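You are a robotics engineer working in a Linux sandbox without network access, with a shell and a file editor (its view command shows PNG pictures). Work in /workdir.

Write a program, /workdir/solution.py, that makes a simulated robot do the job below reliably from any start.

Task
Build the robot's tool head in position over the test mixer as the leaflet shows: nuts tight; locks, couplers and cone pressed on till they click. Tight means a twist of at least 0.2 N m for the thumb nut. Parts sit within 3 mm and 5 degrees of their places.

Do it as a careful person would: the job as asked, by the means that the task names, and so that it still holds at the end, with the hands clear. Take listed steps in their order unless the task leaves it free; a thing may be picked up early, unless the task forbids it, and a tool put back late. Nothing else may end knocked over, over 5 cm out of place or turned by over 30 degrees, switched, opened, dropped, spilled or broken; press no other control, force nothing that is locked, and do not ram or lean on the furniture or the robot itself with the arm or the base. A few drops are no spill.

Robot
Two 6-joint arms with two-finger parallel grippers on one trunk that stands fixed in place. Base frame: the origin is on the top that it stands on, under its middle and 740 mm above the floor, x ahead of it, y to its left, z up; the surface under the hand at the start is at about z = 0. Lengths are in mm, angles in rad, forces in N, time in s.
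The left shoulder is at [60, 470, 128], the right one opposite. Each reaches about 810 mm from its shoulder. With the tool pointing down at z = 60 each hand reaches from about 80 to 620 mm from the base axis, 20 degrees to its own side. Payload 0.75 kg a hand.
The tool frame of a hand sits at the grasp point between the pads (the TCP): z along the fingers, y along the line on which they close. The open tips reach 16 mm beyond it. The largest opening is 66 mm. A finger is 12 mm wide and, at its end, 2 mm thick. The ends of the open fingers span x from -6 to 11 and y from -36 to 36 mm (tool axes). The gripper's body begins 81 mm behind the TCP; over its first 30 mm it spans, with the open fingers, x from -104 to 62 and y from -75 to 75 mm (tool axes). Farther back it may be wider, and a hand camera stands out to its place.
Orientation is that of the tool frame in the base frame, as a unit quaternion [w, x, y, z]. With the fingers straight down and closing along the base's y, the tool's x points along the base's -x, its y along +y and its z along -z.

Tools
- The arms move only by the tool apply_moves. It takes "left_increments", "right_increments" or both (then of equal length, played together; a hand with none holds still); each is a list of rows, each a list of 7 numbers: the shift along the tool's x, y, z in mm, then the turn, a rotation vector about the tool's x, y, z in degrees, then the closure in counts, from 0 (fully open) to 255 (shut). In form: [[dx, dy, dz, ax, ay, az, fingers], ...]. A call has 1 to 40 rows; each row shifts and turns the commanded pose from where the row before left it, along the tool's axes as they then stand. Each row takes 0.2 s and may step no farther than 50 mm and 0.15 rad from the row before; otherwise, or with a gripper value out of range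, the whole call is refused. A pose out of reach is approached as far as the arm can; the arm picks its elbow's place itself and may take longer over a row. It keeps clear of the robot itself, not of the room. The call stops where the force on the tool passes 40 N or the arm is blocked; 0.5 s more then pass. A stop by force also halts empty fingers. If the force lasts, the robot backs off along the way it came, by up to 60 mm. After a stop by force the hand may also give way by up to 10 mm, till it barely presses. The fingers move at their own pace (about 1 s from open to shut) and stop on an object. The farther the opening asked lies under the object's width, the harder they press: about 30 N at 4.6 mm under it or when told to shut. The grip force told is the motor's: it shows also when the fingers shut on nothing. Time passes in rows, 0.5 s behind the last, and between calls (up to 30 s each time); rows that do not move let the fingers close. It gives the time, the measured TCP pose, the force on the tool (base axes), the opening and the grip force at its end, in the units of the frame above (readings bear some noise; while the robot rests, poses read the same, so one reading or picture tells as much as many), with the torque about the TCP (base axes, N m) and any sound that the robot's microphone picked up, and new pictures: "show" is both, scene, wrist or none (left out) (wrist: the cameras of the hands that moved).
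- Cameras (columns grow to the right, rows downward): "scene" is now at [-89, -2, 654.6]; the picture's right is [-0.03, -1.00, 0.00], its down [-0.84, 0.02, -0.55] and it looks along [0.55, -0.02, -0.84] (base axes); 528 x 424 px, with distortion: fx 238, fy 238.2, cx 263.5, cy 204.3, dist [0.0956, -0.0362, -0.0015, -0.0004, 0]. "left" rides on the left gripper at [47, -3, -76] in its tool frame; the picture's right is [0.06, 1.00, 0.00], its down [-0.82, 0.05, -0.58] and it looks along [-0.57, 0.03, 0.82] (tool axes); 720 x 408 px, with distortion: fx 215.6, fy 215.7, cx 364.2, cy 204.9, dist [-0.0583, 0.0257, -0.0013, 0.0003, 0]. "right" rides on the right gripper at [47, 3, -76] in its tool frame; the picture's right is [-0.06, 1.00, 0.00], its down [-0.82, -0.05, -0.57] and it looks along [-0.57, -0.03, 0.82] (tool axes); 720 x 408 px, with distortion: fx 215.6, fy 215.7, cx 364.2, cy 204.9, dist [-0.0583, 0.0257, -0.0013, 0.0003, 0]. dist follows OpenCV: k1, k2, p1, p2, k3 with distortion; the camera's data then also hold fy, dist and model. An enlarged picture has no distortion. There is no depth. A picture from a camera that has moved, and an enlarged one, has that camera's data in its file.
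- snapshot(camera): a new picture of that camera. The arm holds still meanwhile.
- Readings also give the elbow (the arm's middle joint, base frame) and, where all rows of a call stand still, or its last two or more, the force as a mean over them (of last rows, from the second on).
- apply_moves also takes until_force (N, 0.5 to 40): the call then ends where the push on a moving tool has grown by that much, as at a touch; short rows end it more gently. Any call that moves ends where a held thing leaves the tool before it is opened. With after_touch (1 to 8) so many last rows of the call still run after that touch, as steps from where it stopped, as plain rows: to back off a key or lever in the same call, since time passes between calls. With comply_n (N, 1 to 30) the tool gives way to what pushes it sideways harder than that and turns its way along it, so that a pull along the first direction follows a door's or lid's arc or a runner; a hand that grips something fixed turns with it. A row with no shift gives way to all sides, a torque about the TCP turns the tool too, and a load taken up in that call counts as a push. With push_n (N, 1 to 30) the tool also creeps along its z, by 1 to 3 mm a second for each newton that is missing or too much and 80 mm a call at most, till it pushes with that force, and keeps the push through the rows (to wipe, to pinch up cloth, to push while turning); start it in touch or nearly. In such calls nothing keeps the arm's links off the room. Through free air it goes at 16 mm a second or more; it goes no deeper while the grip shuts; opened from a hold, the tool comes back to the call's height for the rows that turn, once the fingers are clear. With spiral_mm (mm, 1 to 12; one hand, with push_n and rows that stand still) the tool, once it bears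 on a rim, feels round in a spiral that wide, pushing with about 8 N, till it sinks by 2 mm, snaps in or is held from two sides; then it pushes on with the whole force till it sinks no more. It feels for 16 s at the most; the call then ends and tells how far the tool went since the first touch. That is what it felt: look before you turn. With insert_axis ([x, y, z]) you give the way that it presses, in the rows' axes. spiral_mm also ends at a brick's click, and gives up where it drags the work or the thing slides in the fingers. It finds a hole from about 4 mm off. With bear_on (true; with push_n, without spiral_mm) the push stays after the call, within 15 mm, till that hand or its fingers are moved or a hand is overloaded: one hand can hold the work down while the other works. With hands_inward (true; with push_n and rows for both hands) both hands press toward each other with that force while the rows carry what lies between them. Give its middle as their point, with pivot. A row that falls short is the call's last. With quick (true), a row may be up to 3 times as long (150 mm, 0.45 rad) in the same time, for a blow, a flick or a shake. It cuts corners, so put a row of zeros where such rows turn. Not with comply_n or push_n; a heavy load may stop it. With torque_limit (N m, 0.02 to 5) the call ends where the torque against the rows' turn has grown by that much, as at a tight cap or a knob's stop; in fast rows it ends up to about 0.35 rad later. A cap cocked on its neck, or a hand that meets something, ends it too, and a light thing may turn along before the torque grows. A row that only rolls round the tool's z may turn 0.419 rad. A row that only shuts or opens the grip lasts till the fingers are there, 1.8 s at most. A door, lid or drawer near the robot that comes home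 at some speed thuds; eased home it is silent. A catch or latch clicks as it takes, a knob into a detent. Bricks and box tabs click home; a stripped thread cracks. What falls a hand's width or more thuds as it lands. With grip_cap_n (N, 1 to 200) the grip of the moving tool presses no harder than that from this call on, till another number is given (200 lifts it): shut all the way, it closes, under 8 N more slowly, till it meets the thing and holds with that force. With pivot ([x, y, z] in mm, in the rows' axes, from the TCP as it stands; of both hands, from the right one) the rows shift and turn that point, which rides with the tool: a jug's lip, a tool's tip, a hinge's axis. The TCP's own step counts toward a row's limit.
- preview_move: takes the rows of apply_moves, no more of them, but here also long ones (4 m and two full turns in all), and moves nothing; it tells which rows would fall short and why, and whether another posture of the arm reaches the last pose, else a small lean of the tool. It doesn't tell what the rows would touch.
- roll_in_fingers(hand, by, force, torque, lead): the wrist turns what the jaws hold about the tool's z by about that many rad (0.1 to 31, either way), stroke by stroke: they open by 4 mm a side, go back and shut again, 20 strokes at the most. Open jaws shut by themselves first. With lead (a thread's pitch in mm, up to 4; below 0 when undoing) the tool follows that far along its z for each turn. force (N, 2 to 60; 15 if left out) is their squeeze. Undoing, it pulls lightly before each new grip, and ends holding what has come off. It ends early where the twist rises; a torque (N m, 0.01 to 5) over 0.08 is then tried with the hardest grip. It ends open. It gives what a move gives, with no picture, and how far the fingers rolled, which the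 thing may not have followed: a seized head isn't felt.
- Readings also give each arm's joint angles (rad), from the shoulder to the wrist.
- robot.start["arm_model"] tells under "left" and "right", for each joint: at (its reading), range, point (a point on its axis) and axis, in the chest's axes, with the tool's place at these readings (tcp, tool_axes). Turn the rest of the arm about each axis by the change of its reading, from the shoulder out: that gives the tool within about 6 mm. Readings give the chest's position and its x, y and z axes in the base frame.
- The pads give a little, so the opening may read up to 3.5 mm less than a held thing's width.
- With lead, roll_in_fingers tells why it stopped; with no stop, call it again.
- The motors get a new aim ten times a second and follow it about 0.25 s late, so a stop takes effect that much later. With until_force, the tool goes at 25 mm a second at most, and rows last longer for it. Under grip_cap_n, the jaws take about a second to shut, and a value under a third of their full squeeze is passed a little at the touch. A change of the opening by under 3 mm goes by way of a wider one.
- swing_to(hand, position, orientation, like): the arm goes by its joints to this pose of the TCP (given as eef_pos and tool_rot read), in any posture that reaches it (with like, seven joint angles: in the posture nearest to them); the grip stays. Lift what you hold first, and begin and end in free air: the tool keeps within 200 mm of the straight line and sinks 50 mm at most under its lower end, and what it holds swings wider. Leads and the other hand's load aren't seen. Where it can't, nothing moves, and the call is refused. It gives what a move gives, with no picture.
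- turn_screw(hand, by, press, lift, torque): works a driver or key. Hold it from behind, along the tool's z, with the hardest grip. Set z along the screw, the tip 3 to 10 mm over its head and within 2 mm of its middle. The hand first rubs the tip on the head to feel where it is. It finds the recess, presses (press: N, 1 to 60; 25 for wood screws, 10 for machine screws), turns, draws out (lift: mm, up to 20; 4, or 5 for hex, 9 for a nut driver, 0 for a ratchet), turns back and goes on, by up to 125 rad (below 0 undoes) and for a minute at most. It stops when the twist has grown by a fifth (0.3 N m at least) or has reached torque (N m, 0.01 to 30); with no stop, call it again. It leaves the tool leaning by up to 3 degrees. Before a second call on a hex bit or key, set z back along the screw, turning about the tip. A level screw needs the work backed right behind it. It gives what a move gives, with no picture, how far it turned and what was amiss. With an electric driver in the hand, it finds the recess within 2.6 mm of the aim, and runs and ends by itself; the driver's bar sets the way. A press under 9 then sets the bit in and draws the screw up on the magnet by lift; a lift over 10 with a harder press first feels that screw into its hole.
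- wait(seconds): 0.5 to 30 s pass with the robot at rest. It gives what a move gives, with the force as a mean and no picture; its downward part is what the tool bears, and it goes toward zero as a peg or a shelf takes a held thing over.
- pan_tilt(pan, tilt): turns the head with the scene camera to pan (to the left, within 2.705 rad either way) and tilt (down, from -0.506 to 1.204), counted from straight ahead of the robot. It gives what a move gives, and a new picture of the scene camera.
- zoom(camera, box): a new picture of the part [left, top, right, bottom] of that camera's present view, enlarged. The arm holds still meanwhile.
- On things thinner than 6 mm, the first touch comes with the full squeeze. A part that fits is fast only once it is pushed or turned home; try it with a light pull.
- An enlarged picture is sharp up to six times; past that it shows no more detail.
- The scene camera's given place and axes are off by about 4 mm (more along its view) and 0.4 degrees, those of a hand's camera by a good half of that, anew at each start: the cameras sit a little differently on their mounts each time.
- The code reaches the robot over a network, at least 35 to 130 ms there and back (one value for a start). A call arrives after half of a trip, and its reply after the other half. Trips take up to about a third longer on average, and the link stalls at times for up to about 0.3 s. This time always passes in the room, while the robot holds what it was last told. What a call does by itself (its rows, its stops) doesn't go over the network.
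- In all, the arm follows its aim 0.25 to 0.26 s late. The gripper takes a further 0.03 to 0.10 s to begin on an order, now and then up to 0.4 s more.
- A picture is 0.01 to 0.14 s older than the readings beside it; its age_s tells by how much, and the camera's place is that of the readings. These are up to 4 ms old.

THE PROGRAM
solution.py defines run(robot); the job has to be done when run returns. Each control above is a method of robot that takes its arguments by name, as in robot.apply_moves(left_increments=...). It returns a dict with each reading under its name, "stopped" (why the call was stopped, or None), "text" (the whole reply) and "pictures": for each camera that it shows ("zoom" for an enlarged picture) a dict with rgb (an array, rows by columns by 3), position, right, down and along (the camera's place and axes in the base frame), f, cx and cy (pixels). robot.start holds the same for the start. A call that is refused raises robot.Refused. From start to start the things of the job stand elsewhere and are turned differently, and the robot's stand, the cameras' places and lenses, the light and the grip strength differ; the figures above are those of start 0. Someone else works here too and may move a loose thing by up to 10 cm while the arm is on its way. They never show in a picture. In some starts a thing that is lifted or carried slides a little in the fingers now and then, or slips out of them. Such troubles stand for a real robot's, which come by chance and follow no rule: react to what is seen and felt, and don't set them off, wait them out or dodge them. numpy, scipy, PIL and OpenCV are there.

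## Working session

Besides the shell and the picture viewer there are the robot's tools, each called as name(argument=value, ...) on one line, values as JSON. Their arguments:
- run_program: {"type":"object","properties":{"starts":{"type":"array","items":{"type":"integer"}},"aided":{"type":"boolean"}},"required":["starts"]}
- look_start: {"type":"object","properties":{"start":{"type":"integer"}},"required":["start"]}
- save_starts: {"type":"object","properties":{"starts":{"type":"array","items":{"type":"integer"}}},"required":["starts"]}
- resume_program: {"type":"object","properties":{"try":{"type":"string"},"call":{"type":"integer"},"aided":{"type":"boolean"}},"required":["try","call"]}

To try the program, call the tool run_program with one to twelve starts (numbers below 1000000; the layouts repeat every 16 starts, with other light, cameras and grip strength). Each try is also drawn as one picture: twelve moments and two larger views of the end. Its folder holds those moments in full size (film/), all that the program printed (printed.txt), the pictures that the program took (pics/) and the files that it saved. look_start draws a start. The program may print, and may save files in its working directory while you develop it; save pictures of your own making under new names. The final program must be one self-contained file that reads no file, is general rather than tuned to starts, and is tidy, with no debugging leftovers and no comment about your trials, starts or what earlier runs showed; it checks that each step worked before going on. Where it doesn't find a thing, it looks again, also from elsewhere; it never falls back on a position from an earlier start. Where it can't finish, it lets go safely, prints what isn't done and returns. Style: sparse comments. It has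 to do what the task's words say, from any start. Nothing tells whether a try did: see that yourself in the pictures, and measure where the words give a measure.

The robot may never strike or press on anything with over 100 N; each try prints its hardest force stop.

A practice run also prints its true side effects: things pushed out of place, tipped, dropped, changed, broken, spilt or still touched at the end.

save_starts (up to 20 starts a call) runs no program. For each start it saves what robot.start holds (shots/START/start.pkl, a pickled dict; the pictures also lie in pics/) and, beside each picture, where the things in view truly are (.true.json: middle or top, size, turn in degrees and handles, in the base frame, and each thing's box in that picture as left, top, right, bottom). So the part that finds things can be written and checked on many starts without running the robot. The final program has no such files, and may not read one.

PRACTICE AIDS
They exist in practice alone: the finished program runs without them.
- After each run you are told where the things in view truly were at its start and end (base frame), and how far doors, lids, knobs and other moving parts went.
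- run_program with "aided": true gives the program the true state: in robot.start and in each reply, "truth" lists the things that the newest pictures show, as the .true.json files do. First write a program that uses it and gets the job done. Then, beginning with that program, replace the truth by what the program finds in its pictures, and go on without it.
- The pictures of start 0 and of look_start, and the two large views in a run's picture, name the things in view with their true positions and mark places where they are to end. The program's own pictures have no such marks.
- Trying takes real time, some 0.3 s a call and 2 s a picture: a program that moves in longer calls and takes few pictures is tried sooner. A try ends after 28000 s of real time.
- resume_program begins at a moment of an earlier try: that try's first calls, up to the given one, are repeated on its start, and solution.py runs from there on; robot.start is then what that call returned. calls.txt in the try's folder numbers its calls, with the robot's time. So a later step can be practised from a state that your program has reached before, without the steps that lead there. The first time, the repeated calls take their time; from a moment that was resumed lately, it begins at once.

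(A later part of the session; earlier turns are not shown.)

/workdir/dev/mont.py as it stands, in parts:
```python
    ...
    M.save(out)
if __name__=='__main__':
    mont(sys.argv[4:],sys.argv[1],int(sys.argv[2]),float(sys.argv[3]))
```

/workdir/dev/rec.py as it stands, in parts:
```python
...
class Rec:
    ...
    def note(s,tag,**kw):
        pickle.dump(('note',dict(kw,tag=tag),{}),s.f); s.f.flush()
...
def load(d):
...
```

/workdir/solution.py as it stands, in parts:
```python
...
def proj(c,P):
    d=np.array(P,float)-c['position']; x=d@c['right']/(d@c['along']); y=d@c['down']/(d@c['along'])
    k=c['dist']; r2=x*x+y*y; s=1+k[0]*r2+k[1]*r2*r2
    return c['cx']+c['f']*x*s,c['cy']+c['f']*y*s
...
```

```bash
cd /workdir; cat > dev/vis.py <<'EOF'
import cv2
import numpy as np
from scipy.spatial.transform import Rotation

inv = np.linalg.inv
norm = np.linalg.norm


# ---------------------------------------------------------------- poses

def pose(p=(0, 0, 0), R=np.eye(3)):
    T = np.eye(4)
    T[:3, :3], T[:3, 3] = R, p
    return T


def spin(v):
    return Rotation.from_rotvec(v).as_matrix()


def turn_of(R):
    return Rotation.from_matrix(R[:3, :3]).as_rotvec()


def about_z(degrees):
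    return spin([0, 0, np.radians(degrees)])


def yaw_of(T):
    return np.degrees(np.arctan2(T[1, 0] - T[0, 1], T[0, 0] + T[1, 1]))


def twist(v):
    return pose(v[:3], spin(v[3:]))


def twist_of(T):
    return np.r_[T[:3, 3], turn_of(T)]


def carry(T, P):
    return np.asarray(P, float) @ T[:3, :3].T + T[:3, 3]


def spread(mm, degrees):
    return np.r_[np.broadcast_to(mm, 3), np.radians(np.broadcast_to(degrees, 3))]


# ---------------------------------------------------------------- shapes

def block(x, y, sx, sy, z0, z1, soft=0.0):
    return 'block', np.array([x, y, (z0 + z1) / 2]), np.array([sx, sy, z1 - z0]) / 2, soft


def rod(x, y, d, z0, z1, top=None, soft=0.0):
    return 'rod', np.array([x, y, (z0 + z1) / 2]), np.array([d, top or d, z1 - z0]) / 2, soft


def ring(x, y, d, z):
    return 'ring', np.array([x, y, z], float), np.array([d, d, 0]) / 2, 0.0


def patch(x, y, z, sx, sy, sz=0):
    return 'patch', np.array([x, y, z], float), np.array([sx, sy, sz]) / 2, 0.0


def outline(shape, eye, step):
    """Points on the edges of a shape that face the eye, and the edges' directions."""
    P, D = [], []

    def line(a, b):
        n = max(2, int(norm(b - a) / step))
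        P.append(a + np.outer((np.arange(n) + 0.5) / n, b - a))
        D.append(np.tile((b - a) / norm(b - a), (n, 1)))

    def arc(c, r, mid, half):
        n = max(6, int(2 * half * r / step))
        a = mid + half * (2 * (np.arange(n) + 0.5) / n - 1)
        P.append(c + r * np.c_[np.cos(a), np.sin(a), 0 * a])
        D.append(np.c_[-np.sin(a), np.cos(a), 0 * a])

    for kind, c, h, soft in shape:
        e = eye - c
        if kind in ('block', 'patch'):
            h = h - 0.3 * soft
            for k, i, j in ((0, 1, 2), (1, 2, 0), (2, 0, 1)):
                for si in (-1, 1)[:2 if h[i] else 1]:
                    for sj in (-1, 1)[:2 if h[j] else 1]:
                        if h[k] and (kind == 'patch' or si * e[i] > h[i] or sj * e[j] > h[j]):
                            a = np.zeros(3)
                            a[i], a[j] = si * h[i], sj * h[j]
                            line(c + a - np.eye(3)[k] * h[k], c + a + np.eye(3)[k] * h[k])
        elif kind == 'ring':
            arc(c, h[0], 0, np.pi)
        else:
            mid = np.arctan2(e[1], e[0])
            reach = (h[0] + h[1]) / 2 + e[2] * (h[1] - h[0]) / (2 * h[2])
            half = np.arccos(np.clip(reach / np.hypot(e[0], e[1]), -1, 1))
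            for r, s in ((h[0], -1), (h[1], 1)):
                width = np.pi if s * e[2] > h[2] else half
                if width > 0.2:
                    arc(c + [0, 0, s * (h[2] - 0.3 * soft)], r - 0.3 * soft, mid, width)
            for a in (mid - half, mid + half) if 0.2 < half < 3 else ():
                out = np.array([np.cos(a), np.sin(a), 0])
                line(c + h[0] * out - [0, 0, h[2] - soft], c + h[1] * out + [0, 0, h[2] - soft])
    return np.vstack(P), np.vstack(D)


def hidden(P, eye, shape, grow=-0.45):
    """Which points the solids of a shape hide from the eye."""
    out = np.zeros(len(P), bool)
    D = eye - P
    D[np.abs(D) < 1e-9] = 1e-9
    for kind, c, h, soft in shape:
        if kind not in ('block', 'rod'):
            continue
        Q = P - c
        h = np.maximum(h + grow - 0.3 * soft, 0.05)
        a, b = (-h - Q) / D, (h - Q) / D
        near, far = np.minimum(a, b), np.maximum(a, b)
        if kind == 'block':
            near, far = near.max(1), far.min(1)
        else:
            dd, qd = (D[:, :2] ** 2).sum(1), (Q[:, :2] * D[:, :2]).sum(1)
            root = np.sqrt(np.maximum(qd ** 2 - dd * ((Q[:, :2] ** 2).sum(1) - h[:2].min() ** 2), 0))
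            near = np.maximum(near[:, 2], (-qd - root) / dd)
            far = np.minimum(far[:, 2], (-qd + root) / dd)
        out |= (np.maximum(near, 0) < np.minimum(far, 1))
    return out


# ---------------------------------------------------------------- pictures

class Picture:
    def __init__(self, data):
        self.rgb = np.ascontiguousarray(data['rgb'])
        self.f, self.c = float(data['f']), np.array([data['cx'], data['cy']], float)
        self.size = np.array(self.rgb.shape[1::-1])
        if data.get('dist') is not None:
            K = np.array([[self.f, 0, self.c[0]], [0, self.f, self.c[1]], [0, 0, 1]])
            self.rgb = cv2.undistort(self.rgb, K, np.array(data['dist'], float))
        axes = np.c_[data['right'], data['down'], data['along']]
        self.read = pose(data['position'], Rotation.from_matrix(axes).as_matrix())
        self.cam = self.read
        self.tone = np.log(self.rgb.astype(np.float32) + 25)
        self.mask = np.zeros(self.rgb.shape[:2], bool)
        self.blurred = {}

    def smooth(self, sigma):
        if sigma not in self.blurred:
            self.blurred[sigma] = cv2.GaussianBlur(self.tone, (0, 0), sigma)
        return self.blurred[sigma]

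    def project(self, P):
        Q = carry(inv(self.cam), P)
        return self.f * Q[..., :2] / np.maximum(Q[..., 2:], 1) + self.c

    def on_level(self, uv, z):
        d = self.cam[:3, :3] @ np.r_[(np.asarray(uv) - self.c) / self.f, 1]
        return self.cam[:3, 3] + d * (z - self.cam[2, 3]) / d[2]

    def scale(self, p):
        return self.f / norm(p - self.cam[:3, 3])

    def clear(self, uv, margin=3):
        ok = ((uv > margin) & (uv < self.size - 1 - margin)).all(1)
        u, v = uv[ok].round().astype(int).T
        ok[ok] = ~self.mask[v, u]
        return ok

    def edges(self, things, others=(), pixels=5):
        """The visible edge points of placed shapes, and their directions."""
        eye = self.cam[:3, 3]
        Ps, Ds = [], []
        for shape, T in things:
            P, D = outline(shape, carry(inv(T), eye), max(0.6, pixels / self.scale(T[:3, 3])))
            Ps.append(carry(T, P))
            Ds.append(D @ T[:3, :3].T)
        P, D = np.vstack(Ps), np.vstack(Ds)
        keep = ((P - eye) @ self.cam[:3, 2] > 20) & (np.abs(self.project(P) - self.size / 2) < self.size / 2 + 60).all(1)
        P, D = P[keep], D[keep]
        for shape, T in [*things, *others]:
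            keep = ~hidden(carry(inv(T), P), carry(inv(T), eye), shape)
            P, D = P[keep], D[keep]
        return P, D

    def normals(self, P, D):
        uv = self.project(P)
        t = self.project(P + 0.1 * D) - uv
        t /= norm(t, axis=1, keepdims=True) + 1e-9
        return uv, np.c_[-t[:, 1], t[:, 0]]

    def nearest_edge(self, uv, n, reach):
        """How far along each normal the likeliest edge lies, and how distinct it is."""
        step = max(0.5, reach / 6)
        s = np.arange(-15, 16) * step
        tone = self.smooth(0.8 if step < 1 else 1.4 if step < 2 else 2.2)
        line = 0
        for side in (-2, 0, 2):
            at = (uv + side * n[:, ::-1] * [1, -1])[:, None] + s[:, None] * n[:, None]
            line = line + cv2.remap(tone, at.astype(np.float32), None, cv2.INTER_LINEAR,
                                    borderMode=cv2.BORDER_REPLICATE) / 3
        g = norm(line[:, 2:] - line[:, :-2], axis=2) / (2 * min(step, 1.5))
        mid, before, after = g[:, 1:-1], g[:, :-2], g[:, 2:]
        strength = np.where((mid >= before) & (mid > after), mid ** 2 / (mid ** 2 + 0.03 ** 2), 0)
        rank = strength * mid ** 0.25 * np.exp(-0.5 * (s[2:-2] / reach) ** 2)
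        i, k = np.arange(len(uv)), rank.argmax(1)
        bend = np.minimum(before[i, k] - 2 * mid[i, k] + after[i, k], -1e-9)
        return s[2:-2][k] + step * np.clip(0.5 * (before[i, k] - after[i, k]) / bend, -1, 1), strength[i, k]
EOF
cat > dev/draw.py <<'EOF'
import cv2, numpy as np
def overlay(pic,groups,scale=2,crop=None):
    im=cv2.resize(pic.rgb,None,fx=scale,fy=scale,interpolation=cv2.INTER_CUBIC)
    im=(255*(im/255.)**0.75).astype(np.uint8)
    cols=[(0,255,0),(255,0,255),(255,255,0)]
    for g,(things,others) in enumerate(groups):
        if not things: continue
        P,D=pic.edges(things,others,4)
        uv=pic.project(P); ok=pic.clear(uv)
        for u,v in (uv[ok]+0.5)*scale-0.5:
            cv2.circle(im,(int(round(u*16)),int(round(v*16))),12,cols[g%3],-1,cv2.LINE_AA,4)
    return im
def sheet(ims,out,cols=2,labels=None):
    h=max(i.shape[0] for i in ims);w=max(i.shape[1] for i in ims)
    M=np.zeros((h*((len(ims)+cols-1)//cols),w*cols,3),np.uint8)
    for k,i in enumerate(ims):
        M[k//cols*h:k//cols*h+i.shape[0],k%cols*w:k%cols*w+i.shape[1]]=i
        if labels: cv2.putText(M,str(labels[k]),(k%cols*w+4,k//cols*h+14),0,0.45,(255,255,0),1,cv2.LINE_AA)
    cv2.imwrite(out,M[...,::-1])
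EOF
cat >> dev/vis.py <<'EOF'


class Fit:
    def __init__(self, move, score, count, cov):
        self.move, self.score, self.count, self.cov = move, score, count, cov


def shifts(pic, P, D, reach, tolerance, most):
    """The picture shifts, within reach, that lay the most edge points on like edges."""
    cell = max(1.0, tolerance / 1.5)
    small = cv2.resize(pic.smooth(0.8), None, fx=1 / cell, fy=1 / cell, interpolation=cv2.INTER_AREA)
    gx, gy = cv2.Scharr(small, -1, 1, 0) / 32, cv2.Scharr(small, -1, 0, 1) / 32
    blind = cv2.resize(pic.mask.astype(np.float32), small.shape[1::-1]) > 0
    total = (gx ** 2 + gy ** 2).sum(2)
    r = int(reach / cell) + 1
    uv, n = pic.normals(P, D)
    at = ((uv + 0.5) / cell).astype(int)
    kind = np.round(np.arctan2(n[:, 1], n[:, 0]) / np.pi * 8).astype(int) % 8
    inside = ((at >= -r) & (at < np.array(small.shape[1::-1]) + r)).all(1)
    score = np.zeros((2 * r + 1, 2 * r + 1), np.float32)
    for k in range(8):
        g = ((gx * np.cos(k * np.pi / 8) + gy * np.sin(k * np.pi / 8)) ** 2).sum(2)
        like = g / (g + 0.05 ** 2) * (g / (total + 1e-9)) ** 3
        like[blind] = 0.15
        like = np.pad(cv2.GaussianBlur(like, (0, 0), 0.8), 2 * r, constant_values=0.15)
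        for u, v in at[inside & (kind == k)] + r:
            score += like[v:v + 2 * r + 1, u:u + 2 * r + 1]
    peaks = np.argwhere(score == cv2.dilate(score, np.ones((5, 5))))
    peaks = peaks[np.argsort(-score[tuple(peaks.T)])[:most]]
    return (peaks[:, ::-1] - r) * cell


def align(pic, things, others, frame, sigma, search=0.0, reach=1.5, guesses=(np.zeros(6),)):
    """The rigid move that lays the things' edges on the picture.

    sigma says how far they may be off along and about the axes of frame; search and reach are in mm.
    """
    P0, D0 = pic.edges(things, others)
    if len(P0) < 15:
        return Fit(np.eye(4), 0.0, 0, np.diag(sigma ** 2))
    scale = pic.scale(np.median(P0, 0))
    back = inv(frame)

    def move_of(x):
        return frame @ twist(x) @ back

    def slopes(P):
        Q = carry(inv(pic.cam), P)
        A = np.zeros((len(P), 2, 3))
        A[:, 0, 0] = A[:, 1, 1] = 1
        A[:, :, 2] = -Q[:, :2] / Q[:, 2:]
        A = (A * (pic.f / Q[:, 2])[:, None, None]) @ (pic.cam[:3, :3].T @ frame[:3, :3])
        return np.concatenate([A, np.cross(carry(back, P)[:, None], A)], 2)

    def refine(x, reaches, P0, D0):
        H, score, count = np.diag(sigma ** -2.0), 0.0, 0
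        for px in reaches:
            M = move_of(x)
            P, D = carry(M, P0), D0 @ M[:3, :3].T
            uv, n = pic.normals(P, D)
            ok = pic.clear(uv)
            if ok.sum() < 15:
                return x, 0.0, 0, H
            off, strength = pic.nearest_edge(uv[ok], n[ok], px)
            J = np.einsum('ni,nij->nj', n[ok], slopes(P[ok]))
            noise, dx = max(1.5, 0.6 * px) * np.sqrt(max(1, ok.sum() / 60)), np.zeros(6)
            for _ in range(4):
                w = strength / (1 + ((off - J @ dx) / (0.5 * px)) ** 2) ** 2 / noise ** 2
                H = (J.T * w) @ J + np.diag(sigma ** -2.0)
                dx = np.linalg.solve(H, (J.T * w) @ off - x / sigma ** 2)
            x = x + dx
            near = np.exp(-0.5 * ((off - J @ dx) / max(1.2, 0.25 * scale)) ** 2)
            score, count = float((strength * near).mean()), int(ok.sum())
        return x, score, count, H

    starts = []
    for x in guesses:
        if not search:
            starts.append(x)
            continue
        M = move_of(x)
        P, D = carry(M, P0), D0 @ M[:3, :3].T
        A = slopes(P).mean(0) * sigma
        gain = sigma[:, None] * np.linalg.pinv(A, 1e-3)
        starts += [x + gain @ d for d in shifts(pic, P, D, search * scale, reach * scale, 3)]
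    if search:
        starts.append(guesses[0])
    fine = max(1.5, 0.3 * scale)
    ladder = np.geomspace(max(reach * scale, fine), fine, 7)
    thin = slice(None, None, len(P0) // 350 + 1)
    tried = [refine(x, ladder, P0[thin], D0[thin]) for x in starts]
    most = max(t[2] for t in tried) or 1
    x = max(tried, key=lambda t: t[1] * (t[2] / most) ** 0.5 * np.exp(-0.01 * ((t[0] / sigma) ** 2).sum()))[0]
    M = move_of(x)
    P, D = pic.edges([(shape, M @ T) for shape, T in things], others)
    x, score, count, H = refine(x, [1.5 * fine, fine, fine], carry(inv(M), P), D @ M[:3, :3])
    return Fit(move_of(x), score, count, inv(H))
EOF
cat > dev/geo0.py <<'EOF'
from vis import *
G=dict(
dock=dict(bx=120,by=220,bz=8,px=40,py=22,pz=90,pin=8,pinz=112,pp=82,cup=50,cupz=44,cupi=37.5,bore=33,borez=41.5,mx=-43,msx=24,msy=68,mz=40,ax=0,asx=58,asy=64,az=14,sx=53,sy=103,sd=7.5,sz=10,si=3),
tray=dict(bx=120,by=200,bz=6,tx=0,ty=15,tsx=90,tsy=160,tz=20,sx=53,sy=93,sd=7.5,sz=8,si=3),
plate=dict(sx=52,sy=192,z=10,hp=82,hd=9.5,sp=48,sd=6,sz=86,lp=24,lx=17,ly=9.5),
body=dict(sx=60,sy=120,z0=14,z=34,fx=52,fy=24,fp=48,hp=48,hd=8,ox=21.5,oy=20,od=16,oi=12,bx=21.5,bd=12.5,bi=8.5,ly=72,lz=24,lh=15),
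bar=dict(sx=24,sy=124,z=8,hp=48,hd=7.5,pd=12,pz=20,pt=10),
vial=dict(d=32,cd=35,cz=52,z=62,b0=34,b1=44),
lock=dict(d=18,z=18),
sleeve=dict(d=18,z=20,hd=7.5),
nut=dict(d=27,z0=4,z=14,hd=6.5,td=24),
cone=dict(d=36,z1=16,c0=20,c1=14,z=32,b0=6,b1=10),
finger=dict(hx=28,hy=13,hz=47,z=57,bx=16,by=8),
sensor=dict(d=14,z0=14,z=33,hd=7,sd=11),
coupler=dict(d0=15,z0=8,z1=16,d=14,z=27,hd=6,sd=7),
)
S=(-1,1)
def shape(n,g):
    class o: pass
    o.__dict__
    g=type('g',(),g)
    if n=='dock': return [block(0,0,g.bx,g.by,0,g.bz,1),*[q for s in S for q in(block(0,s*g.pp,g.px,g.py,g.bz,g.pz,1),rod(0,s*g.pp,g.pin,g.pz,g.pinz,soft=2))],rod(0,0,g.cup,g.az,g.cupz),ring(0,0,g.cupi,g.cupz),block(g.mx,0,g.msx,g.msy,g.bz,g.mz,1.5),block(g.ax,0,g.asx,g.asy,g.bz,g.az,1),*[q for a in S for b in S for q in(ring(a*g.sx,b*g.sy,g.sd,g.sz-1),ring(a*g.sx,b*g.sy,g.si,g.sz))]]
    if n=='tray': return [block(0,0,g.bx,g.by,0,g.bz,1),block(g.tx,g.ty,g.tsx,g.tsy,g.bz,g.tz),*[q for a in S for b in S for q in(ring(a*g.sx,b*g.sy,g.sd,g.sz-1),ring(a*g.sx,b*g.sy,g.si,g.sz))]]
    if n=='plate': return [block(0,0,g.sx,g.sy,0,g.z),*[q for s in S for q in(ring(0,s*g.hp,g.hd,g.z),rod(0,s*g.sp,g.sd,g.z,g.sz,soft=1.5),patch(0,s*g.lp,g.z,g.lx,g.ly))]]
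    if n=='body': return [block(0,0,g.sx,g.sy,g.z0,g.z),patch(-g.sx/2,0,g.lz,0,g.ly,g.lh),*[q for s in S for q in(block(0,s*g.fp,g.fx,g.fy,0,g.z0),ring(0,s*g.hp,g.hd,g.z),ring(g.ox,s*g.oy,g.od,g.z),ring(g.ox,s*g.oy,g.oi,g.z),ring(-g.bx,s*g.oy,g.bd,g.z),ring(-g.bx,s*g.oy,g.bi,g.z))]]
    if n=='bar': return [block(0,0,g.sx,g.sy,0,g.z),*[ring(0,s*g.hp,g.hd,g.z) for s in S],rod(0,0,g.pd,g.z,g.pz,top=g.pt)]
    if n=='vial': return [rod(0,0,g.d,0,g.b0),rod(0,0,g.d,g.b1,g.cz),rod(0,0,g.d,g.b0,g.b1),rod(0,0,g.cd,g.cz,g.z,soft=1)]
    if n=='lock': return [rod(0,0,g.d,0,g.z,soft=1.5)]
    if n=='sleeve': return [rod(0,0,g.d,0,g.z),ring(0,0,g.hd,g.z)]
    if n=='nut': return [rod(0,0,g.d,g.z0,g.z,soft=1),ring(0,0,g.hd,g.z),ring(0,0,g.td,g.z)]
    if n=='cone': return [rod(0,0,g.d,0,g.b0),rod(0,0,g.d,g.b0,g.b1),rod(0,0,g.d,g.b1,g.z1,soft=1),rod(0,0,g.c0,g.z1,g.z,top=g.c1,soft=1)]
    if n=='finger': return [block(0,0,g.hx,g.hy,g.hz,g.z,1),block(0,0,g.bx,g.by,0,g.hz)]
    if n=='sensor': return [rod(0,0,g.d,g.z0,g.z,soft=1.5),ring(0,0,g.hd,g.z),rod(0,0,g.sd,0,g.z0)]
    if n=='coupler': return [rod(0,0,g.d0,g.z0,g.z1,soft=0.5),rod(0,0,g.d,g.z1,g.z,soft=1.5),ring(0,0,g.hd,g.z),rod(0,0,g.sd,0,g.z0)]
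PL=[('dock',(292,-50,0),0),('tray',(295,-310,0),0),('plate',(370,206,0),-5),('body',(264,251,0),-5),('bar',(459,194,0),2),('vial',(157,101,0),0),('lock',(417,-146,0),0),('lock',(415,-317,0),0),('sleeve',(162,383,0),0),('sleeve',(387,334,0),0),('nut',(231,-458,0),0),('nut',(323,-507,0),0),('cone',(383,-428,0),0),('finger',(265,-235,6),0),('finger',(265,-290,6),0),('sensor',(325,-235,6),0),('sensor',(325,-290,6),0),('coupler',(265,-355,12),0),('coupler',(325,-355,12),0)]
EOF
cat > dev/t1.py <<'EOF'
import sys,time; sys.path.insert(0,'/workdir/dev')
from geo0 import *; import rec,draw
L=rec.load('runs/007_start0')
things=[(shape(n,G[n]),pose(p,about_z(y))) for n,p,y in PL]
ims=[];lab=[];tag=None;cams={}
for name,kw,r in L:
    if name=='note': tag=kw['tag']
    if name=='zoom':
        p=r['pictures']['zoom']; pic=Picture(rec.rgb(p))
        if kw['camera']!='scene':
            m=(pic.rgb.max(2)<45); m=cv2.morphologyEx(m.astype(np.uint8),cv2.MORPH_OPEN,np.ones((15,15)))
            if tag not in('bar',): pic.mask=cv2.dilate(m,np.ones((9,9)))>0
        t=time.time()
        sc=kw['camera']=='scene'
        f=align(pic,things,[],pic.cam,spread(4,0.5) if sc else spread(6,3),search=10 if sc else 30,reach=2.5,guesses=[np.r_[0,0,0,0,0,a] for a in ((0,) if sc else (0,-.04,.04))])
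        pic.cam=inv(f.move)@pic.cam
        print(tag,kw['camera'],round(f.score,2),f.count,np.round(pic.cam[:3,3]-pic.read[:3,3],1),np.round(np.degrees(turn_of(pic.cam@inv(pic.read))),2),round(time.time()-t,2))
        cams[p['file']]=pic.cam
        ims.append(draw.overlay(pic,[(things,[])],1.25));lab.append(tag)
import pickle; pickle.dump(cams,open('dev/cams.pkl','wb'))
draw.sheet(ims[:9],'dev/m.png',3,lab[:9]);draw.sheet(ims[10:16],'dev/m2.png',2,lab[10:16]);draw.sheet(ims[16:],'dev/m3.png',2,lab[16:])
EOF
python3 dev/t1.py
```

```text
dock scene 0.71 1106 [ 1.7 -1.7 -0. ] [-0.14 -0.17 -0.17] 0.37
tray scene 0.76 1215 [ 0.7 -1.8  1. ] [-0.19 -0.1  -0.12] 0.15
plate scene 0.78 878 [ 0.3 -1.3  1. ] [-0.16 -0.18  0.  ] 0.16
body scene 0.77 869 [ 1.1 -1.2  0.3] [-0.13 -0.15 -0.01] 0.16
bar scene 0.77 691 [-0.3 -1.6  1.6] [-0.11 -0.2  -0.01] 0.15
vial scene 0.63 536 [-0.5 -1.3  2. ] [-0.28 -0.24  0.07] 0.11
cone scene 0.7 649 [ 1.  -2.3  0.7] [-0.21 -0.06 -0.05] 0.12
nut scene 0.79 456 [ 0.5 -2.   0.7] [-0.22 -0.09 -0.06] 0.12
lock scene 0.76 655 [-0.5 -0.1  1.7] [-0.31 -0.13 -0.1 ] 0.12
sleeve scene 0.65 152 [ 0.8 -1.1  0.9] [-0.09 -0.11 -0.07] 0.11
dock right 0.54 851 [ 2.7  1.5 -1.4] [-0.31 -1.03  0.41] 0.46
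dock right 0.62 842 [-0.3  0.5 -4.5] [-0.07 -1.15  0.85] 0.34
dock right 0.67 862 [ 0.2 -0.2 -5.9] [-0.69 -1.18  0.46] 0.35
tray right 0.72 882 [ 2.3  0.7 -1.1] [-0.83 -0.52  1.08] 0.26
tray right 0.64 1163 [ 0.6 -1.  -1. ] [-1.02 -0.39  1.17] 0.29
nut right 0.68 361 [1.6 0.3 0.4] [-0.85 -0.21  0.63] 0.47
cone right 0.34 712 [ 2.6 -0.6 -1.1] [ 1.38 -0.12 -0.2 ] 0.26
lock right 0.84 171 [ 0.7  1.4 -2.5] [-0.87 -1.38  0.63] 0.23
plate left 0.77 590 [ 1.6 -0.8 -4.2] [-1.16  2.31  2.08] 0.32
body left 0.59 870 [ 3.6  3.3 -5.3] [0.93 1.99 3.2 ] 0.34
bar left 0.76 436 [-0.1  0.2 -2.5] [-1.8   1.42  1.33] 0.38
vial left 0.59 463 [-1.4  2.   0.7] [-0.8   2.    2.66] 0.28
```

View /workdir/dev/m2.png

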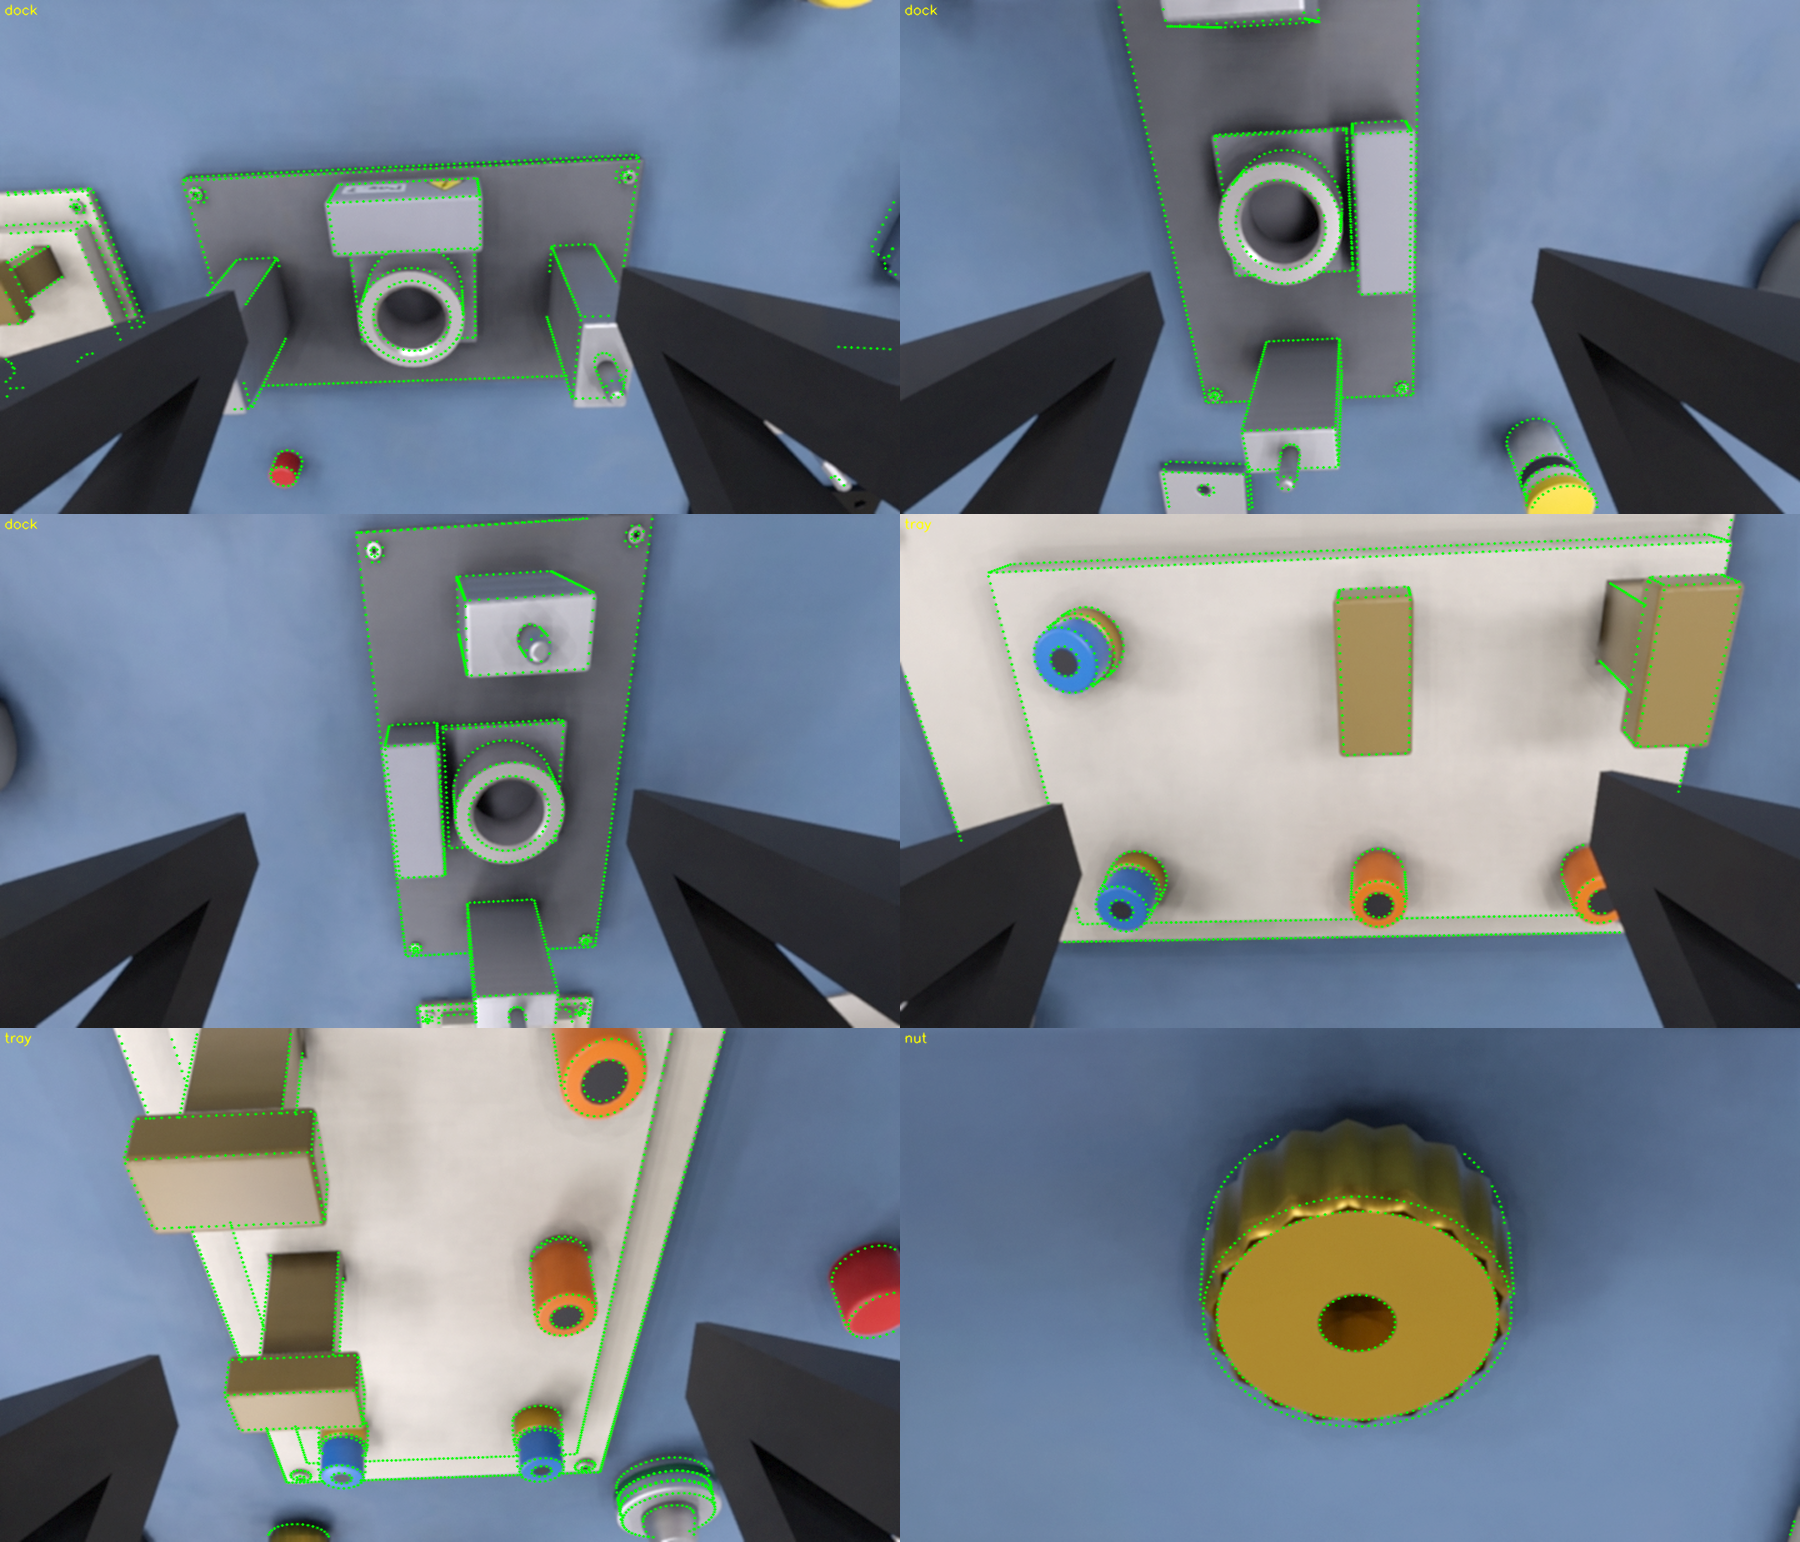

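```bash
cd /workdir; cat > dev/ba.py <<'EOF'
import sys,time,pickle,copy; sys.path.insert(0,'/workdir/dev')
from geo0 import *; import rec,draw
def bundle(views,G,PL,shape,iters=(3,3,2.5,2,2,1.5,1.5,1.5),fixed=(),psig=0.4,dsig=2.0):
    # views: list of (pic, group) ; PL entries [name,p,yaw]; a group shares one camera correction
    keys=[(n,k) for n in G for k in G[n] if (n,k) not in fixed]
    groups=sorted({g for _,g in views},key=str)
    nG=len(keys);nT=4*len(PL);N=nG+nT+6*len(groups)
    G0=copy.deepcopy(G);PL0=copy.deepcopy(PL)
    for px in iters:
        H=np.zeros((N,N));b=np.zeros(N)
        things=[(shape(n,G[n]),pose(p,about_z(y))) for n,p,y in PL]
        for pic,g in views:
            eye=pic.cam[:3,3]
            for ti,(n,p,y) in enumerate(PL):
                sh,T=things[ti]; step=max(0.6,4/pic.scale(T[:3,3])); e=carry(inv(T),eye)
                if (T[:3,3]-eye)@pic.cam[:3,2]<20: continue
                P,D=outline(sh,e,step); W=carry(T,P)
                uv,nn=pic.normals(W,D@T[:3,:3].T); ok=pic.clear(uv)&((W-eye)@pic.cam[:3,2]>20)
                if ok.sum()<10: continue
                for s2,T2 in things: ok[ok]=~hidden(carry(inv(T2),W[ok]),carry(inv(T2),eye),s2)
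                if ok.sum()<10: continue
                off,st=pic.nearest_edge(uv[ok],nn[ok],px*max(1,pic.scale(T[:3,3])/5))
                W=W[ok];uv=uv[ok];nn=nn[ok]
                def col(W2): return ((pic.project(W2)-uv)*nn).sum(1)
                cols=[];idx=[]
                for ki,(m,k) in enumerate(keys):
                    if m!=n: continue
                    for eps in (1e-4,-1e-4):
                        P2,_=outline(shape(n,dict(G[n],**{k:G[n][k]+eps})),e,step)
                        if len(P2)==len(P): cols.append(col(carry(T,P2[ok]))/eps);idx.append(ki);break
                for j in range(4):
                    T2=pose(np.array(p)+1e-4*(np.arange(3)==j),about_z(y+1e-4*(j==3)))
                    cols.append(col(carry(T2,P[ok]))/1e-4);idx.append(nG+4*ti+j)
                for j in range(6):
                    M=pic.cam@twist(1e-5*np.eye(6)[j])@inv(pic.cam)
                    cols.append(col(carry(M,W))/1e-5);idx.append(nG+nT+6*groups.index(g)+j)
                J=np.array(cols).T; w=st/(1+(off/(0.6*px*max(1,pic.scale(T[:3,3])/5)))**2)**2/2.0**2
                H[np.ix_(idx,idx)]+=(J.T*w)@J; b[idx]+=(J.T*w)@off
        for ki,(n,k) in enumerate(keys): H[ki,ki]+=dsig**-2; b[ki]-=(G[n][k]-G0[n][k])/dsig**2
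        for ti,(n,p,y) in enumerate(PL):
            s=np.array([psig,psig,0.02 if PL0[ti][1][2]==0 else psig,1.]) if n not in('dock','tray') else np.array([5,5,0.02,0.5])
            i=nG+4*ti+np.arange(4); H[i,i]+=s**-2; b[i]-=(np.r_[p,y]-np.r_[PL0[ti][1],PL0[ti][2]])/s**2
        i=np.arange(nG+nT,N); H[i,i]+=np.tile(spread(5,2),len(groups))**-2
        x=np.linalg.solve(H,b); sd=np.sqrt(np.diag(inv(H)))
        for ki,(n,k) in enumerate(keys): G[n][k]+=x[ki]
        for ti in range(len(PL)): PL[ti][1]=np.array(PL[ti][1])+x[nG+4*ti:nG+4*ti+3]; PL[ti][2]+=x[nG+4*ti+3]
        for pic,g in views:
            j=nG+nT+6*groups.index(g); pic.cam=pic.cam@inv(twist(x[j:j+6]))
    for n in G: print(n,' '.join(f"{k}={G[n][k]:.1f}"+('?' if (n,k) in keys and sd[keys.index((n,k))]>0.3 else '') for k in G[n]))
    for n,p,y in PL: print(n,np.round(p,1),round(y,2),end='; ')
    print()
if __name__=='__main__':
    L=rec.load('runs/007_start0'); cams=pickle.load(open('dev/cams.pkl','rb'))
    views=[];first=None;lab=[]
    for name,kw,r in L:
        if name=='note': tag=kw['tag']
        if name=='zoom':
            p=r['pictures']['zoom']; pic=Picture(rec.rgb(p)); pic.cam=cams[p['file']];lab.append(tag)
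            if kw['camera']!='scene':
                m=(pic.rgb.max(2)<45); m=cv2.morphologyEx(m.astype(np.uint8),cv2.MORPH_OPEN,np.ones((15,15)))
                if tag not in('bar','nut'): pic.mask=cv2.dilate(m,np.ones((9,9)))>0
                views.append((pic,p['file']))
            else:
                if first is None: first=inv(pic.read)@pic.cam
                pic.cam=pic.read@first; views.append((pic,'scene'))
    PL=[list(q) for q in PL]
    G['dock'].update(by=218,bx=118);G['nut'].update(d=26)
    bundle(views,G,PL,shape,iters=(5,5,4,3,3,2.5,2,2,1.5,1.5,1.5),fixed=[('lock','z'),('vial','z'),('nut','z'),('sensor','z'),('coupler','z'),('finger','z'),('sleeve','z'),('plate','sy'),('body','sy'),('bar','sy')])
    things=[(shape(n,G[n]),pose(p,about_z(y))) for n,p,y in PL]
    for (pic,g),t in zip(views,lab): print(t,np.round(pic.cam[:3,3]-pic.read[:3,3],1),np.round(np.degrees(turn_of(pic.cam@inv(pic.read))),2))
    ims=[draw.overlay(pic,[(things,[])],1.25) for pic,g in views]
    draw.sheet(ims[:9],'dev/m.png',3,lab[:9]);draw.sheet(ims[10:16],'dev/m2.png',2,lab[10:16]);draw.sheet(ims[16:],'dev/m3.png',2,lab[16:])
EOF
time python3 dev/ba.py
```

```text
dock bx=120.5 by=219.8 bz=9.4 px=39.8 py=22.2 pz=93.1 pin=7.9 pinz=116.2? pp=82.1 cup=50.4 cupz=47.8 cupi=37.2 bore=33.0? borez=41.5? mx=-43.6 msx=25.4 msy=68.6 mz=42.7? ax=-0.4 asx=61.9? asy=64.6 az=14.9? sx=53.2 sy=103.2 sd=5.5? sz=12.2 si=2.0
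tray bx=120.6 by=200.8 bz=5.6 tx=-0.0 ty=15.0 tsx=89.9 tsy=160.0 tz=19.4 sx=53.0 sy=93.0 sd=7.1 sz=7.5 si=2.6?
plate sx=52.3 sy=192.0 z=9.8 hp=82.0 hd=8.6 sp=48.0 sd=5.8 sz=85.9? lp=23.5 lx=16.6? ly=9.1
body sx=60.3 sy=120.0 z0=15.2 z=34.3 fx=51.6? fy=23.9? fp=47.9 hp=48.0 hd=7.0 ox=21.8 oy=20.0 od=16.0 oi=12.2 bx=21.1 bd=12.0 bi=8.1 ly=70.2 lz=23.3 lh=16.2
bar sx=24.0 sy=124.0 z=6.9 hp=48.2 hd=7.1 pd=12.0 pz=18.9? pt=9.5
vial d=30.7 cd=35.2 cz=53.1 z=62.0 b0=36.0? b1=44.3
lock d=17.8 z=18.0
sleeve d=17.5 z=20.0 hd=7.7?
nut d=24.8 z0=3.4 z=14.0 hd=6.5 td=23.8
cone d=39.7 z1=16.7 c0=22.1 c1=16.1 z=33.3 b0=8.2 b1=15.1
finger hx=27.9 hy=14.0 hz=45.9 z=57.0 bx=15.6 by=7.7
sensor d=14.0 z0=13.4 z=33.0 hd=7.2 sd=12.7
coupler d0=14.9 z0=8.2 z1=15.6 d=13.7 z=27.0 hd=5.2 sd=7.0?
dock [290.3 -50.    0. ] 0.02; tray [ 295.2 -310.     0. ] 0.01; plate [369.9 205.5  -0. ] -5.13; body [263.5 251.3  -0. ] -4.9; bar [459.3 193.8   0. ] 2.28; vial [156.9 101.   -0. ] 0.0; lock [ 416.8 -146.    -0. ] -0.0; lock [ 414.6 -316.8   -0. ] 0.0; sleeve [162.3 382.8  -0. ] -0.0; sleeve [387.1 334.2   0. ] 0.0; nut [ 231.1 -458.1    0. ] -0.0; nut [ 322.7 -507.1   -0. ] 0.0; cone [ 383.2 -427.8   -0. ] -0.0; finger [ 265.2 -235.     5.8] -0.09; finger [ 265.1 -290.     5.7] -0.27; sensor [ 325.1 -235.     6. ] -0.0; sensor [ 325. -290.    6.] 0.0; coupler [ 265.1 -354.9   11.9] -0.0; coupler [ 325.  -354.9   11.9] 0.0; 
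dock [ 0.  -4.4  4. ] [ 0.03 -0.03 -0.  ]
tray [ 0.  -4.4  4. ] [ 0.03 -0.03 -0.  ]
plate [ 0.  -4.4  4. ] [ 0.03 -0.03 -0.  ]
body [ 0.  -4.4  4. ] [ 0.03 -0.03 -0.  ]
bar [ 0.  -4.4  4. ] [ 0.03 -0.03 -0.  ]
vial [ 0.  -4.4  4. ] [ 0.03 -0.03 -0.  ]
cone [ 0.  -4.4  4. ] [ 0.03 -0.03 -0.  ]
nut [ 0.  -4.4  4. ] [ 0.03 -0.03 -0.  ]
lock [ 0.  -4.4  4. ] [ 0.03 -0.03 -0.  ]
sleeve [ 0.  -4.4  4. ] [ 0.03 -0.03 -0.  ]
dock [ 0.3  3.5 -5. ] [-0.93 -1.33  0.74]
dock [-1.6  4.1 -2. ] [-0.79 -1.03  0.81]
dock [-1.8  1.5 -4.3] [-1.09 -1.22  0.5 ]
tray [ 1.4  1.3 -2.2] [-1.02 -0.88  1.05]
tray [-0.3 -0.5 -1.6] [-1.18 -0.86  1.09]
nut [ 2.6  0.3 -1.2] [-0.95 -0.41  0.64]
cone [0.1 0.1 9.2] [ 1.62  1.14 -0.98]
lock [ 1.9  1.5 -3.2] [-0.94 -1.18  0.66]
plate [ 1.2 -0.1 -3.9] [-1.26  2.35  1.85]
body [ 2.7  3.8 -5.5] [0.83 1.83 3.19]
bar [-0.   2.5 -4.1] [-2.43  1.34  1.31]
vial [ 1.4 -0.5 -3.3] [-1.59  2.7   2.09]
real	0m36.093s
user	0m42.828s
sys	0m1.325s
```

View /workdir/dev/m3.png

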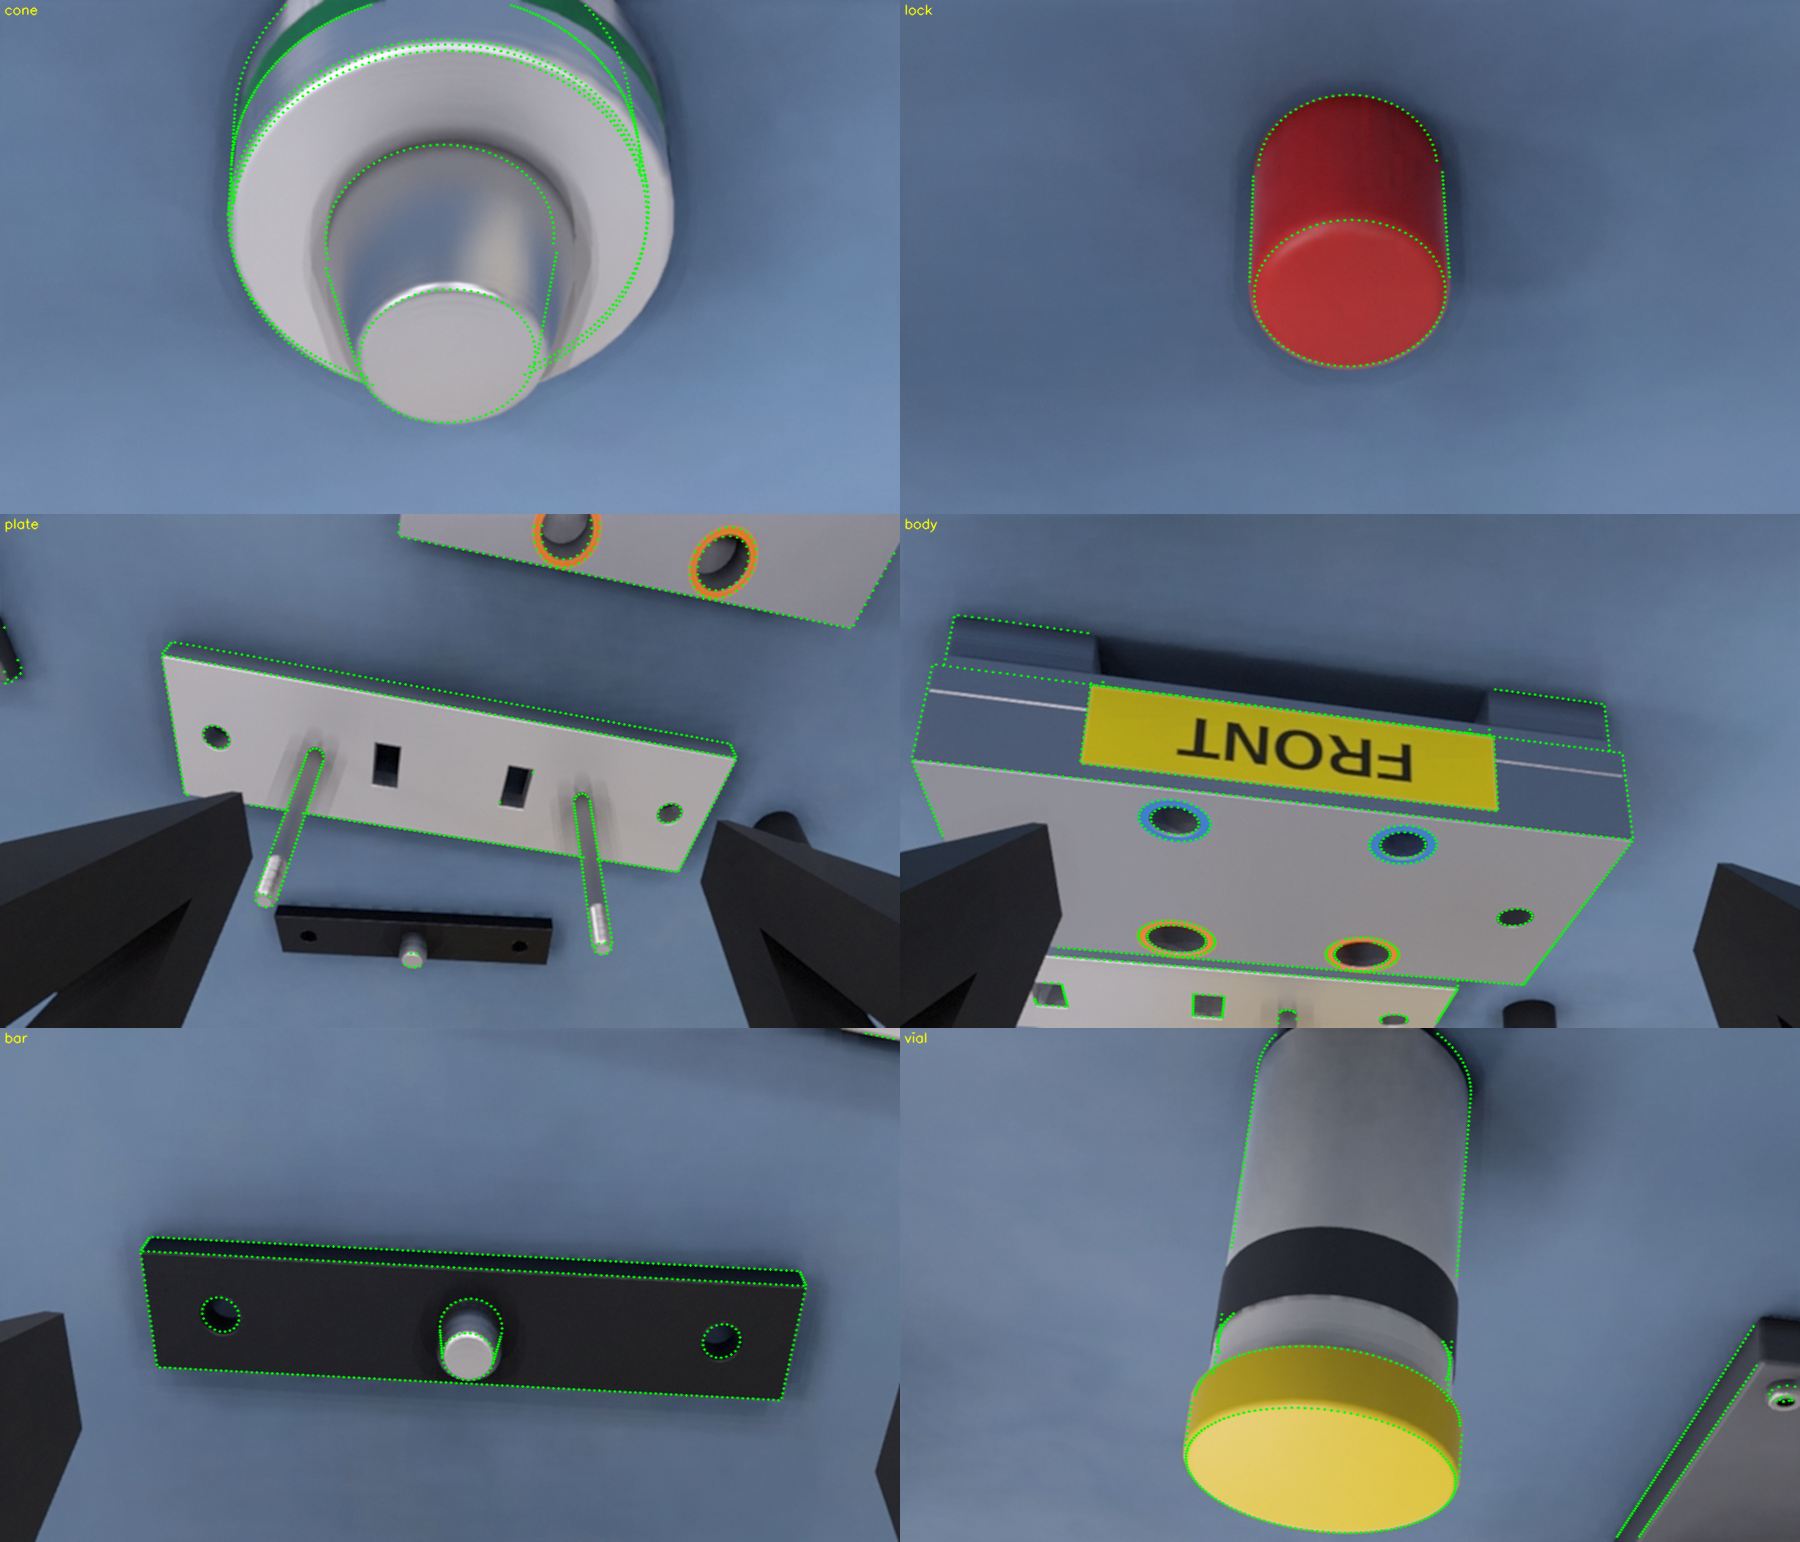

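```bash
cd /workdir; cat > solution.py <<'EOF'
import numpy as np, os, sys, time
sys.path.insert(0,'/workdir/dev')
from rec import Rec
from vis import *
def Rq(R):
    q=Rotation.from_matrix(R).as_quat(); return [q[3],q[0],q[1],q[2]]
DOWN=np.diag([-1.,1,-1])
def run(robot):
    t0=time.time()
    robot=Rec(robot); rng=np.random.default_rng(1)
    cmd={}
    def swing(h,T):
        robot.swing_to(hand=h,position=list(T[:3,3]),orientation=Rq(T[:3,:3])); cmd[h]=T
    def go(h,T,g=0,hold=2,speed=20):
        d=twist_of(inv(cmd[h])@T); n=int(max(norm(d[:3])/speed,norm(d[3:])/0.12))+1
        rows=[];A=cmd[h]
        for k in range(1,n+1):
            B=cmd[h]@twist(d*k/n); e=twist_of(inv(A)@B); rows.append([*e[:3],*np.degrees(e[3:]),g]); A=B
        rows+=[[0,0,0,0,0,0,g]]*hold
        robot.note('cmd',hand=h,T=T)
        r=robot.apply_moves(**{h+'_increments':rows}); cmd[h]=T
        return r
    swing('right',pose([250,-500,280],DOWN)); swing('left',pose([250,500,280],DOWN))
    for h,s in (('right',-1),('left',1)):
        for g in (0,100,180,255,0):
            go(h,cmd[h],g,5); robot.note('fingers',hand=h)
            robot.snapshot(camera=h); robot.zoom(camera=h,box=[240,110,490,250])
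        for i in range(14):
            yaw=[0,-s*90,s*90,0,-s*45,s*45,0][i%7]
            R=about_z(yaw)@spin(np.radians(rng.normal(0,3,3)))@DOWN
            p=np.array([290,-50,0])+[rng.uniform(-30,30),rng.uniform(-80,80),rng.uniform(165,230)]
            if i>=10: p=np.array([rng.uniform(260,360),-310 if s<0 else 200,rng.uniform(170,200)])
            go(h,pose(p,R)); robot.note('view',hand=h); robot.zoom(camera=h,box=[150,0,570,238])
            for j in range(5):
                go(h,cmd[h]@twist(np.r_[rng.normal(0,3,3),np.radians(rng.normal(0,1,3))*(i%2)]))
                if i<4: robot.note('view',hand=h); robot.zoom(camera=h,box=[150,0,570,238])
        go(h,pose([250,500*s,280],DOWN))
    print('time',time.time()-t0)
EOF
```

```text
(no output)
```

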